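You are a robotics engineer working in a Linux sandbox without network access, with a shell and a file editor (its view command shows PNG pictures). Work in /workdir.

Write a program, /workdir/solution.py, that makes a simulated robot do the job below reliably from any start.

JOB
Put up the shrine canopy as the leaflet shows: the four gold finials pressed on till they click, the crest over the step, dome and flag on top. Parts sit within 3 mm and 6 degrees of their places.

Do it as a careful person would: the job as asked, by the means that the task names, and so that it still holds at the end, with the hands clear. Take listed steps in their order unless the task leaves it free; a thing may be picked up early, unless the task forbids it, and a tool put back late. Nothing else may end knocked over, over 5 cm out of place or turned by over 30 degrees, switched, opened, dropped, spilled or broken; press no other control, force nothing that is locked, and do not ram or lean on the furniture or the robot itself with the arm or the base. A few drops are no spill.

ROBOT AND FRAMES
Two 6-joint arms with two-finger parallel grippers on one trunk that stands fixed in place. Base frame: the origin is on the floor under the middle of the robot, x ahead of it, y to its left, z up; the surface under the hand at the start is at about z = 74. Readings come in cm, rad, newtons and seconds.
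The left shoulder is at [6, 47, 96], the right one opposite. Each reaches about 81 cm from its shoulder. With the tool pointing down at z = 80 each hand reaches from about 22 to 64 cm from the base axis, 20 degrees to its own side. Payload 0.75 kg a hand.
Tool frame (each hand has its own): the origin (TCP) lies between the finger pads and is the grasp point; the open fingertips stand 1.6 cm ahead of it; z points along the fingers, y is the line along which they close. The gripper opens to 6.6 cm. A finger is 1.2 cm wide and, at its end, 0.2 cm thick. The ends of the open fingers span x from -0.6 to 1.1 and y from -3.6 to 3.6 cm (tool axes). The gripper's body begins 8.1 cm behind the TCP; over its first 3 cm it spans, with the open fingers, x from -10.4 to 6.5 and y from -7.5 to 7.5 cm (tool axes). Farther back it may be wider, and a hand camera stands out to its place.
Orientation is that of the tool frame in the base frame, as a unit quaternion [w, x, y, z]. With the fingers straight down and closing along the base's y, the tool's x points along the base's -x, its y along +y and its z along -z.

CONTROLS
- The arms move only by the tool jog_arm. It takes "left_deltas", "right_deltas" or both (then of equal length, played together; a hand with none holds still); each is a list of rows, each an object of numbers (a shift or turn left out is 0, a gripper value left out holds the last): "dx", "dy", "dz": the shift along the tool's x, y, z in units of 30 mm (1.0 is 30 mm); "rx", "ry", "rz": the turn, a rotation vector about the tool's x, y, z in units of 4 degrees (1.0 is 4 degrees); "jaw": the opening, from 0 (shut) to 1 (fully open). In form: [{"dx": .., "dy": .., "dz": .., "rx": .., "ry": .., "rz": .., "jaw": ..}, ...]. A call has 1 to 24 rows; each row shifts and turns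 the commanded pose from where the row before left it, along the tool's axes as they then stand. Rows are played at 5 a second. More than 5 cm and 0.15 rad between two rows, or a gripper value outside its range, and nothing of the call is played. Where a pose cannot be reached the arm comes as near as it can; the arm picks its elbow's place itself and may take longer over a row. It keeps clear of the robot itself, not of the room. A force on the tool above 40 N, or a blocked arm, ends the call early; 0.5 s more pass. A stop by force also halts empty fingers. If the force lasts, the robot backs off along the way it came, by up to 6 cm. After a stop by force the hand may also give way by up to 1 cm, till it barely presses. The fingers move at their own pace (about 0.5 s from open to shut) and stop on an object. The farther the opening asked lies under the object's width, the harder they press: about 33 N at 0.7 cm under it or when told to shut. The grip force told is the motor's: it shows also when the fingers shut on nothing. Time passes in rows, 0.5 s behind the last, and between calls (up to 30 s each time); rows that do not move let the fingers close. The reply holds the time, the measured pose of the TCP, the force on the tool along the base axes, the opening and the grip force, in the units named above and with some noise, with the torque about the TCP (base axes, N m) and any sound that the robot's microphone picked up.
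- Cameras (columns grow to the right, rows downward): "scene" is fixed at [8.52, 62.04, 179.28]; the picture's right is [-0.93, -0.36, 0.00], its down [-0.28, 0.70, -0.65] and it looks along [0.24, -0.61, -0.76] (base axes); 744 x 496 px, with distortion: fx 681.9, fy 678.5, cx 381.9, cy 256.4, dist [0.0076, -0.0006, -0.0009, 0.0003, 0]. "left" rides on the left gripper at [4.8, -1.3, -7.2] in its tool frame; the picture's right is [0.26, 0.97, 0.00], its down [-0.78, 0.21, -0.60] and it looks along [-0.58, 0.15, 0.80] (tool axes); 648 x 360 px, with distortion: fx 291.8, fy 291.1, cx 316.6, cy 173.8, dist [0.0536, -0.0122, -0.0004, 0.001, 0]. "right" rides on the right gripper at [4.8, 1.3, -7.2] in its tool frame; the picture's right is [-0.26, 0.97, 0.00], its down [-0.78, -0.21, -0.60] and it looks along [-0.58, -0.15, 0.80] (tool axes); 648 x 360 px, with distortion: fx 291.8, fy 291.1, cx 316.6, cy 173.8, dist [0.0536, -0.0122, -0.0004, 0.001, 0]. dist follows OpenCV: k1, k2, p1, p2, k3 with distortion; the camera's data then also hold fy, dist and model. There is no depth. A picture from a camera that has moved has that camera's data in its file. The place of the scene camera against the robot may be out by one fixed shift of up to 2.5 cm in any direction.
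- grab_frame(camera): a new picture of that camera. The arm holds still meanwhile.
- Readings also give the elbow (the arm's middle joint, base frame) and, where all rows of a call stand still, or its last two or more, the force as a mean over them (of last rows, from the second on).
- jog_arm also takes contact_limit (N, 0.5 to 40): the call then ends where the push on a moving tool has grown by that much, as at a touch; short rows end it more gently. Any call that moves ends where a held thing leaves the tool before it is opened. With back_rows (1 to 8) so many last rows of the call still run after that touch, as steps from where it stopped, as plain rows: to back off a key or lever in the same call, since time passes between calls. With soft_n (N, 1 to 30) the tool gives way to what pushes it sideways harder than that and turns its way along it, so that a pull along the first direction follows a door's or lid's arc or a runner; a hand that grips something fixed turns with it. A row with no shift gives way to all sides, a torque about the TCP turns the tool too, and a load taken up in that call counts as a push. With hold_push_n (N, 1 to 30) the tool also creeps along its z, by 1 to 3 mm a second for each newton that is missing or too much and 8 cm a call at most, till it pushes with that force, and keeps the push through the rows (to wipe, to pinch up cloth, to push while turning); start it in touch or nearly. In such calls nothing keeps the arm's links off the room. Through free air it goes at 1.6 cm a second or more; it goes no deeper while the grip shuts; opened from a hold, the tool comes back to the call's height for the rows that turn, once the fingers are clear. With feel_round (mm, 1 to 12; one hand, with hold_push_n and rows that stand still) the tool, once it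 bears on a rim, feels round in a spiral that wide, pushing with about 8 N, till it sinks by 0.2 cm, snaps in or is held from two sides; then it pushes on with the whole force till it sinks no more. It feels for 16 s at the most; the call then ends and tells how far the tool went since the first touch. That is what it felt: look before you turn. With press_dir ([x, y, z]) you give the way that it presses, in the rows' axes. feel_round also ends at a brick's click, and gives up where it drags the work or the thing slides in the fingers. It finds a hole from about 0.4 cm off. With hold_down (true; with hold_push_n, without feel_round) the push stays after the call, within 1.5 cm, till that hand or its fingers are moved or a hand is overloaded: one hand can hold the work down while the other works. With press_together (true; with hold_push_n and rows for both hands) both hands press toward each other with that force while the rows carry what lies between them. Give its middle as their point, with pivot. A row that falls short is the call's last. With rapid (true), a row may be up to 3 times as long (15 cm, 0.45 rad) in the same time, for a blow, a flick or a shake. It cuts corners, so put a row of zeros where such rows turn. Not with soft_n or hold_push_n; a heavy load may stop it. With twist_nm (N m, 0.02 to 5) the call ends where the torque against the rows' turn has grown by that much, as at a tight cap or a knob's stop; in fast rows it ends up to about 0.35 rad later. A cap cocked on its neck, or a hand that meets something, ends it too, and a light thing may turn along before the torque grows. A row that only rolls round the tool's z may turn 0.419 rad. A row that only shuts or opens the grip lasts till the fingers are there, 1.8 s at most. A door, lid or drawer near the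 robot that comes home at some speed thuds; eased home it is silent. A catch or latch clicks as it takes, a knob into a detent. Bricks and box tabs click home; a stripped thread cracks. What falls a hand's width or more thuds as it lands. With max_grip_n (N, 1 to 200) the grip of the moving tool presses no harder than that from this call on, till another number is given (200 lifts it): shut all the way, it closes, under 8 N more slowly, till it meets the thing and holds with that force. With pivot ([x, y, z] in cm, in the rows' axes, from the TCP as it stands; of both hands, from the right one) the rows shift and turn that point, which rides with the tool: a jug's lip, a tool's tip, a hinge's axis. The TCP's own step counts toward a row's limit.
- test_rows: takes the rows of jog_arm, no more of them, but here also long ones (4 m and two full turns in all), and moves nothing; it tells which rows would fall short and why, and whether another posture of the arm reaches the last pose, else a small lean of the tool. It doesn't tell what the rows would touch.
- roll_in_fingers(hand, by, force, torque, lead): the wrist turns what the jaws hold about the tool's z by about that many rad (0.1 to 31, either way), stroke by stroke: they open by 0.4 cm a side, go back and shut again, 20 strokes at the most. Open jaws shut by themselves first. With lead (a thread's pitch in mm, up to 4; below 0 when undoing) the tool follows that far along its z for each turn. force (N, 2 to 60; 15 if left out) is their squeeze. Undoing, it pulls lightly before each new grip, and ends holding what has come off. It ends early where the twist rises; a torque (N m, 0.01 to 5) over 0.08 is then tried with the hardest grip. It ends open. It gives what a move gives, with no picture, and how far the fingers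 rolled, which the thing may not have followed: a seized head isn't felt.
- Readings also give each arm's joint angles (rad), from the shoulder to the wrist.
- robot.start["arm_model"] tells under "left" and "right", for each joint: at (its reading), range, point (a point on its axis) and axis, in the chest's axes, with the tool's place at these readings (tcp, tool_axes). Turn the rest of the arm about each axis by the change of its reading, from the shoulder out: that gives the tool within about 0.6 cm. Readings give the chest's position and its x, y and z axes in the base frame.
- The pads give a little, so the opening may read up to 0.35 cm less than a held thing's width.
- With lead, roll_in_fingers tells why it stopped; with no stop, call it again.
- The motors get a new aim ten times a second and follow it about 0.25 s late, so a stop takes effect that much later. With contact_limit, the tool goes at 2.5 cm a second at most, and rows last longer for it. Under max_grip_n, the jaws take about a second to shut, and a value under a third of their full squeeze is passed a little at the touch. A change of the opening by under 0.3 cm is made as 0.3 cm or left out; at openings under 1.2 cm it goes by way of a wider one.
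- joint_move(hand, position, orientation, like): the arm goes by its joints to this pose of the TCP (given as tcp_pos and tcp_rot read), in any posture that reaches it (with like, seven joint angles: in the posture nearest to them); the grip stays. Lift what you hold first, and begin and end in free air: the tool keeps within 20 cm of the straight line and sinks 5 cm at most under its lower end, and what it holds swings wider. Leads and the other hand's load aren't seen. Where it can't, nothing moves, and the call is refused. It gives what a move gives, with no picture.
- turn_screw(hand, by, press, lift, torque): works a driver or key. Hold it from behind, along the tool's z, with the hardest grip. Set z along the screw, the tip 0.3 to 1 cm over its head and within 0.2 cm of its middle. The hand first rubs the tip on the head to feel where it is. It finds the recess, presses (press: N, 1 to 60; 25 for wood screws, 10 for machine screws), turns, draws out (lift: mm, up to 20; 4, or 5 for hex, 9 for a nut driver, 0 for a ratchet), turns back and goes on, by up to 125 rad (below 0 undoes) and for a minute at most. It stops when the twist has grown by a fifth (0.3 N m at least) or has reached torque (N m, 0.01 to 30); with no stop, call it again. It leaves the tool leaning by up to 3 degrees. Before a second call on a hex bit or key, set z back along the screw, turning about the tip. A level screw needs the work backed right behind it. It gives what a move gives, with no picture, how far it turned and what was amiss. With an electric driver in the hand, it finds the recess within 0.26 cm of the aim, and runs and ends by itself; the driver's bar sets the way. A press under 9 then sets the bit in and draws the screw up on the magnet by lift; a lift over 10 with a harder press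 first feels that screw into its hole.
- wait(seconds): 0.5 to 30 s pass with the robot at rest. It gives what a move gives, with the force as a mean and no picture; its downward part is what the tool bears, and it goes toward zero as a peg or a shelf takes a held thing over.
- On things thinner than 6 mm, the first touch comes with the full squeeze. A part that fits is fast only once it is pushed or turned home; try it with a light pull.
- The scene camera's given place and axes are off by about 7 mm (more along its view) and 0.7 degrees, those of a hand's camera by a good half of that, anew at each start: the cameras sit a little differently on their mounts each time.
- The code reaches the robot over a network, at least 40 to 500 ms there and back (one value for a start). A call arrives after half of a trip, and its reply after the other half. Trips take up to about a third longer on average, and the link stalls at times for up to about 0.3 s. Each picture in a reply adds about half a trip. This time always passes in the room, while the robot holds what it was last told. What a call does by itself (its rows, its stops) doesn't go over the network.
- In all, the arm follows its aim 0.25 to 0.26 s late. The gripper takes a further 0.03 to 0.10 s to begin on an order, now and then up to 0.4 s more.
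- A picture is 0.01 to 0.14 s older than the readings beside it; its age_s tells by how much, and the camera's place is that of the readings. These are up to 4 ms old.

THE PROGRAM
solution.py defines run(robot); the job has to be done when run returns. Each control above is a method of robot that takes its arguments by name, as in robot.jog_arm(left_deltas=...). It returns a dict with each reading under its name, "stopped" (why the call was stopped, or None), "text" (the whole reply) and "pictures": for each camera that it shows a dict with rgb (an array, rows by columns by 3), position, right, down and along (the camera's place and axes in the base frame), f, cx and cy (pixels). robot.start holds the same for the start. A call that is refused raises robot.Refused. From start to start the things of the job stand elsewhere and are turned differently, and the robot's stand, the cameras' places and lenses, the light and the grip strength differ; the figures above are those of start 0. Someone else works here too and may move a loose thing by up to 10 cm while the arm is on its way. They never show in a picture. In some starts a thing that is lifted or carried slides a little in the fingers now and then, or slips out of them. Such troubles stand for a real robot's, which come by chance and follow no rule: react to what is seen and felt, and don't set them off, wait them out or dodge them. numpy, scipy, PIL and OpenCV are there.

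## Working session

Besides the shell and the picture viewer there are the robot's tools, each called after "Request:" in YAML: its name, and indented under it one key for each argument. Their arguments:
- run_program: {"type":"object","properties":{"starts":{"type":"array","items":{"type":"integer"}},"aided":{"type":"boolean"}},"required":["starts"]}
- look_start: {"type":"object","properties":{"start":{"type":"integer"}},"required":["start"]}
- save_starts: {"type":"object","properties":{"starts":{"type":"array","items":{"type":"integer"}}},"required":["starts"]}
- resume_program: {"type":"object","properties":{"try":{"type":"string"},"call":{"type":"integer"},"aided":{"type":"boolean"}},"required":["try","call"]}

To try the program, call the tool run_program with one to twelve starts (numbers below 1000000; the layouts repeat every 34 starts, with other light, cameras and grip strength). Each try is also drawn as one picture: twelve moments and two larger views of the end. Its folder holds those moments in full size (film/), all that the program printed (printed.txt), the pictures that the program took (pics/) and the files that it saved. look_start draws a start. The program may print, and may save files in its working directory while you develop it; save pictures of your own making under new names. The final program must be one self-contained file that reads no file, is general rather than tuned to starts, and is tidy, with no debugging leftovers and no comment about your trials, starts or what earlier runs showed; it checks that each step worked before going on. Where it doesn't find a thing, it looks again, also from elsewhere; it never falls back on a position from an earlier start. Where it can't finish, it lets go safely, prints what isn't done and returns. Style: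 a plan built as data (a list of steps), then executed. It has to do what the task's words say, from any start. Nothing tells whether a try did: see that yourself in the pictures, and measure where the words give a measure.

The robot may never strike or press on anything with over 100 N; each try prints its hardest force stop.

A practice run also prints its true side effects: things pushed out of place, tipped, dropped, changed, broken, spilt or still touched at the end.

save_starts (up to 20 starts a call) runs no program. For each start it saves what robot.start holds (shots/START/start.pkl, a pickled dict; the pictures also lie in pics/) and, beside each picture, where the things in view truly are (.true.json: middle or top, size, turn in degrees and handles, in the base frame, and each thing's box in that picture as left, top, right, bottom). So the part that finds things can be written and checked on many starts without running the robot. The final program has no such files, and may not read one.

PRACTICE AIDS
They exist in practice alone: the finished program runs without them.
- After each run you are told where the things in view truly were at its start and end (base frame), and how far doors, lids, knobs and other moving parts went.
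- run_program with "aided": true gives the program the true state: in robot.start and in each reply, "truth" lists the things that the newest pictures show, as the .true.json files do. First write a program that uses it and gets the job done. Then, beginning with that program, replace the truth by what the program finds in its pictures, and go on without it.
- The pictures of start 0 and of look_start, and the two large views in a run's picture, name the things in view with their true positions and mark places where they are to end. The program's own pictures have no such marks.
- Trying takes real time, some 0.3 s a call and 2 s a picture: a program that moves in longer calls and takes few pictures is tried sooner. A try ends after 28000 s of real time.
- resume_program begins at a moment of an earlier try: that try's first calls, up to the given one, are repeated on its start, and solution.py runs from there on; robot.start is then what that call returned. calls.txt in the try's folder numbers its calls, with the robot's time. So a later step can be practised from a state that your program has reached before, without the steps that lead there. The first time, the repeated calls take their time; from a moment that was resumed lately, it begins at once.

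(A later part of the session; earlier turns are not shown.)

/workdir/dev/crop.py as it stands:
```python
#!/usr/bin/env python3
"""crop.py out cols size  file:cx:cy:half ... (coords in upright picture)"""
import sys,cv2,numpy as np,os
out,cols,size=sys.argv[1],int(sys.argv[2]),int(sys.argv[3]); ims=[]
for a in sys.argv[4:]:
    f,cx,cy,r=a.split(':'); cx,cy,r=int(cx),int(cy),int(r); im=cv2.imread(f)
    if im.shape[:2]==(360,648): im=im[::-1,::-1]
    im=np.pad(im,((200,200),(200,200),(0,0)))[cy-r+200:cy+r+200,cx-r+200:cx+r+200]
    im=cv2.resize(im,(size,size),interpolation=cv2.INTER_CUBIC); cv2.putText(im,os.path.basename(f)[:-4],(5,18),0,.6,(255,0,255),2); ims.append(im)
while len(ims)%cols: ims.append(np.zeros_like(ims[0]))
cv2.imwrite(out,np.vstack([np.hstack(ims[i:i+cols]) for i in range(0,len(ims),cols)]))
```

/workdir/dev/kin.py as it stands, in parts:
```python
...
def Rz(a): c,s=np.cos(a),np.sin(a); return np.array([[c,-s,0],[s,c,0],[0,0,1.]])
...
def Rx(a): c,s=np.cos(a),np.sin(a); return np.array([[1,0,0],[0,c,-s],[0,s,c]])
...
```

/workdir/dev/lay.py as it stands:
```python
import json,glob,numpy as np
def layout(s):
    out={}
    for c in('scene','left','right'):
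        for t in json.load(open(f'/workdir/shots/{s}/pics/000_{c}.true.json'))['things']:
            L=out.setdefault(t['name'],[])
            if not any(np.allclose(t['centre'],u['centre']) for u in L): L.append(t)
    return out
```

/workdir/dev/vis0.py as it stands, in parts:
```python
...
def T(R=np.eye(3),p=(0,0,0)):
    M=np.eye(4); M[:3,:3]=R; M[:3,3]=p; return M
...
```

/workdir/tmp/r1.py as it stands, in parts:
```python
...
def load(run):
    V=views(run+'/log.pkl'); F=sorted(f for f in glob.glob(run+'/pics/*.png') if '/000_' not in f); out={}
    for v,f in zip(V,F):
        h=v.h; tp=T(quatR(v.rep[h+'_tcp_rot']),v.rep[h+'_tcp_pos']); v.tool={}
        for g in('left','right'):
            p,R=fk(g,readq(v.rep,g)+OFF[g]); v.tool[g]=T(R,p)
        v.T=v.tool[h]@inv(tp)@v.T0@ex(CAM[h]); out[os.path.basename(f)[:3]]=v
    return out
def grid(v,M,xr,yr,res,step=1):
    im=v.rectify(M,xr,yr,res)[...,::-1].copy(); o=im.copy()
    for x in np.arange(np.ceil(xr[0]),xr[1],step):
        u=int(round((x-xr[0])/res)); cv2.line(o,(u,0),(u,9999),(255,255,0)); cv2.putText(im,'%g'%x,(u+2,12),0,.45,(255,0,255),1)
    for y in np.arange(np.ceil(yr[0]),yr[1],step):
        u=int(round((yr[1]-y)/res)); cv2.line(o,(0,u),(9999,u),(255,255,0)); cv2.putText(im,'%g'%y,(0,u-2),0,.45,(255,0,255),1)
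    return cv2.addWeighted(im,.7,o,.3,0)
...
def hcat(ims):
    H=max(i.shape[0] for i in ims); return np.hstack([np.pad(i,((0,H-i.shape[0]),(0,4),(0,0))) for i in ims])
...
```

View /workdir/tmp/m2.png

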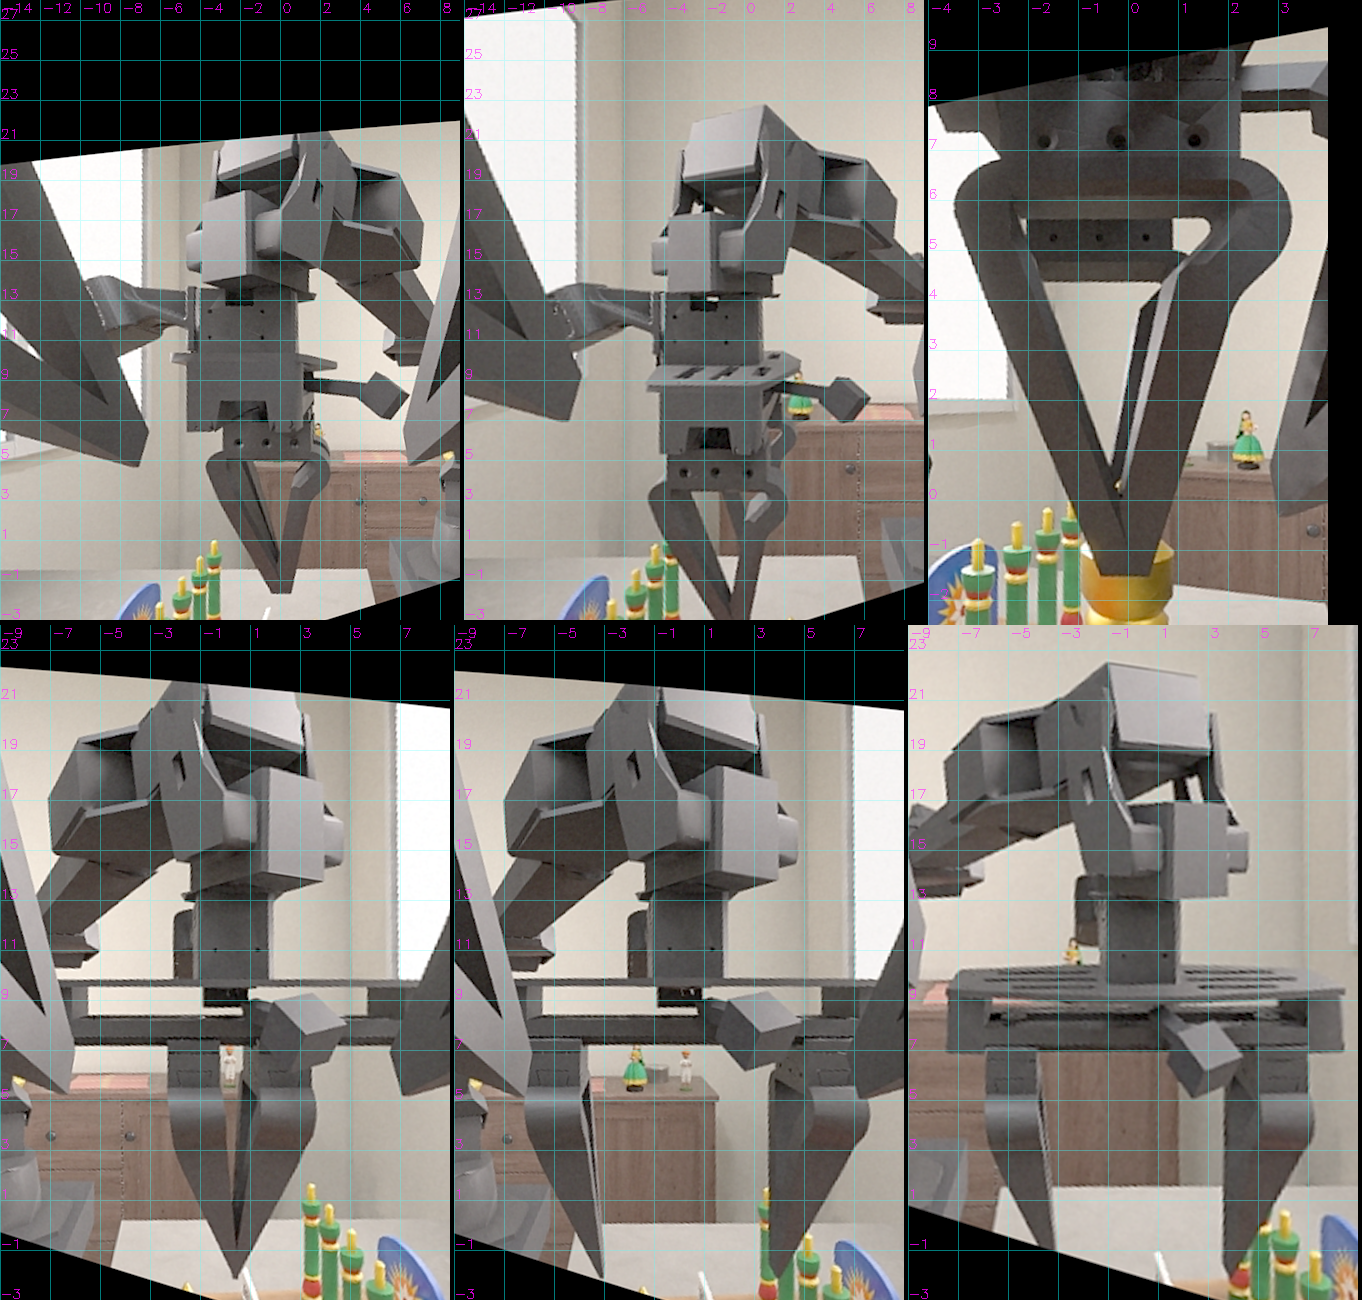

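```bash
cd /workdir && cat > tmp/r4.py <<'E'
import sys; sys.path.insert(0,'/workdir/tmp')
from r1 import *
from lay import layout
for s in range(34):
    L=layout(s)
    def rel(a,b): return (Rz(-np.radians(b['yaw']))@(np.array(a['centre'])-b['centre'])).round(1)
    o=''
    if 'pillar board' in L: o+='board %s scr %s'%(L['pillar board'][0]['size'],rel(L['back screen'][0],L['pillar board'][0]))
    if s%3==1 and 'crest' in L: o+=' crest %s %d'%(rel(L['crest'][0],L['canopy roof'][0]),L['crest'][0]['yaw']-L['canopy roof'][0]['yaw'])
    if s in(1,13): o+=' dome %s'%rel(L['dome'][0],L['canopy roof'][0])
    if s==27: o+=' flag %s %s %s'%(rel(L['saffron flag'][0],L['canopy roof'][0]),L['saffron flag'][0],L['canopy roof'][0]['yaw'])
    if s in(2,): o+=' dome %s'%L['dome'][0]
    if s in(4,20,21,18,26): o+=' flag %s %s %s'%tuple(L['saffron flag'][0][k] for k in('centre','yaw','tilt'))
    if o: print(s,o)
V=load('runs/014_start18'); W=load('runs/008_start18'); ims=[]
M=T(Rz(np.radians(-87)),[53.4,32.9,76])@T(p=(0,-11,0))
for v in(V['027'],V['025'],W['047'],W['151']): ims.append(grid(v,M,(-16,16),(-16,18),.08,2))
a=hcat(ims); ims=[]
M=T(Rz(np.radians(-87)),[50.1,-27,76])
for v in(V['050'],W['253'],W['293']): ims.append(grid(v,M,(-16,16),(-22,12),.08,2))
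ims.append(grid(V['046'],T(Rz(np.radians(-87)),[44.2,2.95,75.4]),(-8,8),(-12,2),.04,1))
b=hcat(ims); Wd=max(a.shape[1],b.shape[1])
cv2.imwrite('tmp/m2.png',np.vstack([np.pad(i,((0,0),(0,Wd-i.shape[1]),(0,0))) for i in(a,b)]))
E
python3 tmp/r4.py; python3 dev/crop.py tmp/m1.png 3 420 shots/3/pics/000_scene.png:540:220:170 shots/9/pics/000_scene.png:600:220:170 shots/19/pics/000_scene.png:350:110:170
```

```text
1  crest [  6.5 -14.5  -0.1] 0 dome [ -8.1 -14.4   0.2]
2  dome {'name': 'dome', 'centre': [31.9, -24.7, 76.5], 'size': [5.5, 5.5, 6.2], 'yaw': -171.0, 'tilt': 123, 'foot_top_z': [71.6, 81.4], 'box': [306, 386, 340, 422]}
4  crest [  6.7 -14.4  -0.1] 0 flag [71.5, -16.0, 74.4] 82.0 96
7  crest [  6.7 -14.5  -0.1] 0
10  crest [  6.6 -14.5  -0.1] 0
13  crest [  6.7 -14.5  -0.1] 0 dome [ -7.9 -14.6   0.2]
16  crest [  6.5 -14.5  -0.1] 0
18  flag [56.1, -9.7, 74.4] 81.0 96
19  crest [  6.6 -14.6  -0.1] 0
20  flag [65.2, -16.5, 74.4] -165.0 96
21 board [24.0, 28.0, 2.7] scr [ 0.  11.   5.4] flag [62.2, -11.9, 74.4] 25.0 96
22  crest [  6.5 -14.5  -0.1] 0
25 board [24.0, 28.0, 2.7] scr [-0.1 11.   5.4] crest [  6.7 -14.5  -0.1] 0
26  flag [34.4, -43.8, 75.5] 5.0 95
27  flag [ -3.4 -18.6   0.4] {'name': 'saffron flag', 'centre': [32.9, -57.9, 78.1], 'size': [4.0, 1.3, 6.9], 'yaw': 77.0, 'tilt': 2, 'foot_top_z': [74.6, 81.6], 'box': [464, 410, 483, 455]} -69.0
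28  crest [  6.6 -14.6  -0.1] 0
31  crest [  6.6 -14.5  -0.1] 0
```

View /workdir/tmp/m2.png

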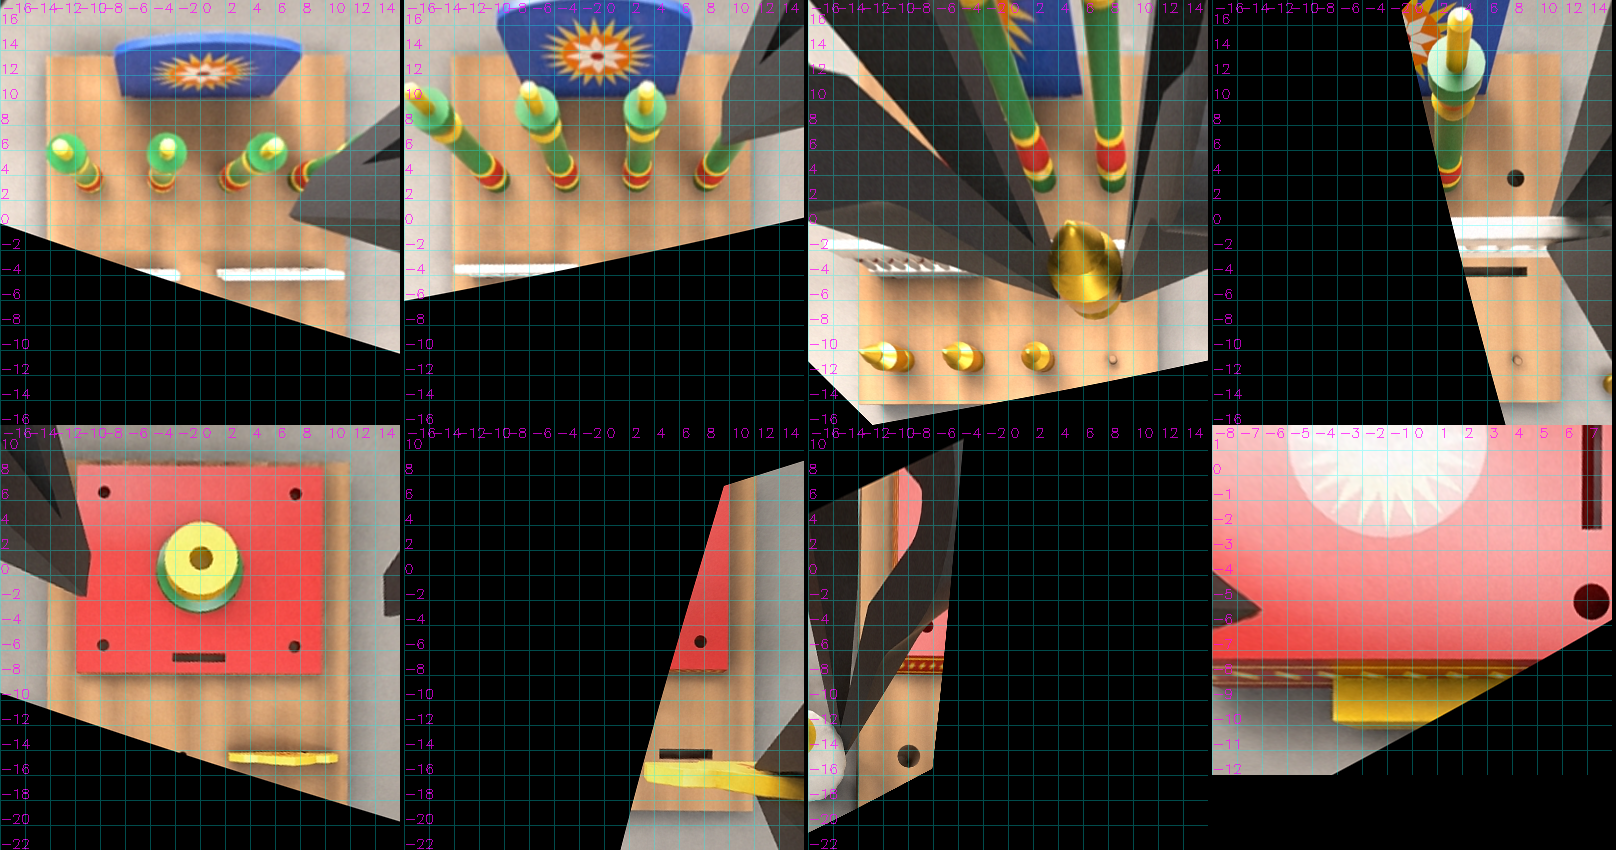

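View /workdir/tmp/m1.png

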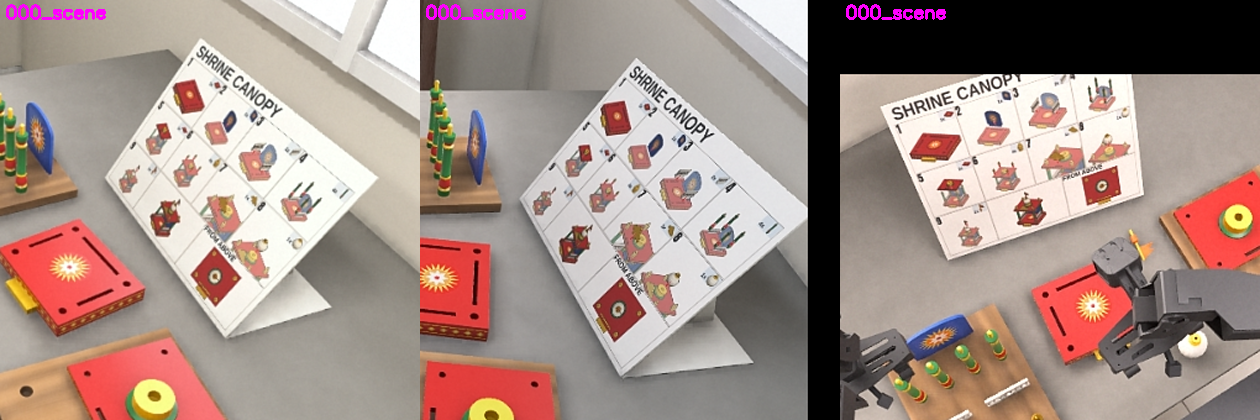

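```bash
cd /workdir && cat > tmp/r5.py <<'E'
import sys; sys.path.insert(0,'/workdir/tmp')
from r1 import *
from lay import layout
V=load('runs/014_start18'); ims=[]
for k in('055','027'): ims.append(grid(V[k],T(Rz(-np.pi/2),[65,0,74]),(-28,28),(-10,15),.1,5))
for tilt in(20,30): ims.append(grid(V['055'],T(Rz(-np.pi/2)@Rx(np.radians(90-tilt)),[64.5,0,74]),(-28,28),(-3,40),.13,5))
for k in('069',): ims.append(grid(V['027'],T(Rz(-np.pi/2)@Rx(np.radians(90-30)),[64.5,0,74]),(-28,28),(-3,40),.13,5))
a=hcat(ims[:2]); b=hcat(ims[2:]); 
c=cv2.resize(cv2.imread('shots/27/pics/000_scene.png')[280:496,330:640],None,fx=1.5,fy=1.5); a=hcat([a,c]); Wd=max(a.shape[1],b.shape[1])
cv2.imwrite('tmp/m2.png',np.vstack([np.pad(i,((0,0),(0,Wd-i.shape[1]),(0,0))) for i in(a,b)]))
L=layout(27); print(L['crest'],L['canopy roof'])
E
python3 tmp/r5.py
```

```text
[{'name': 'crest', 'centre': [40.4, -65.8, 77.6], 'size': [8.4, 0.6, 5.2], 'yaw': -69.0, 'tilt': 0, 'foot_top_z': [75.0, 80.2], 'box': [528, 428, 597, 470]}] [{'name': 'canopy roof', 'centre': [51.5, -54.4, 77.7], 'size': [19.0, 16.0, 3.4], 'yaw': -69.0, 'tilt': 0, 'foot_top_z': [76.0, 79.4], 'box': [465, 285, 640, 423]}]
```

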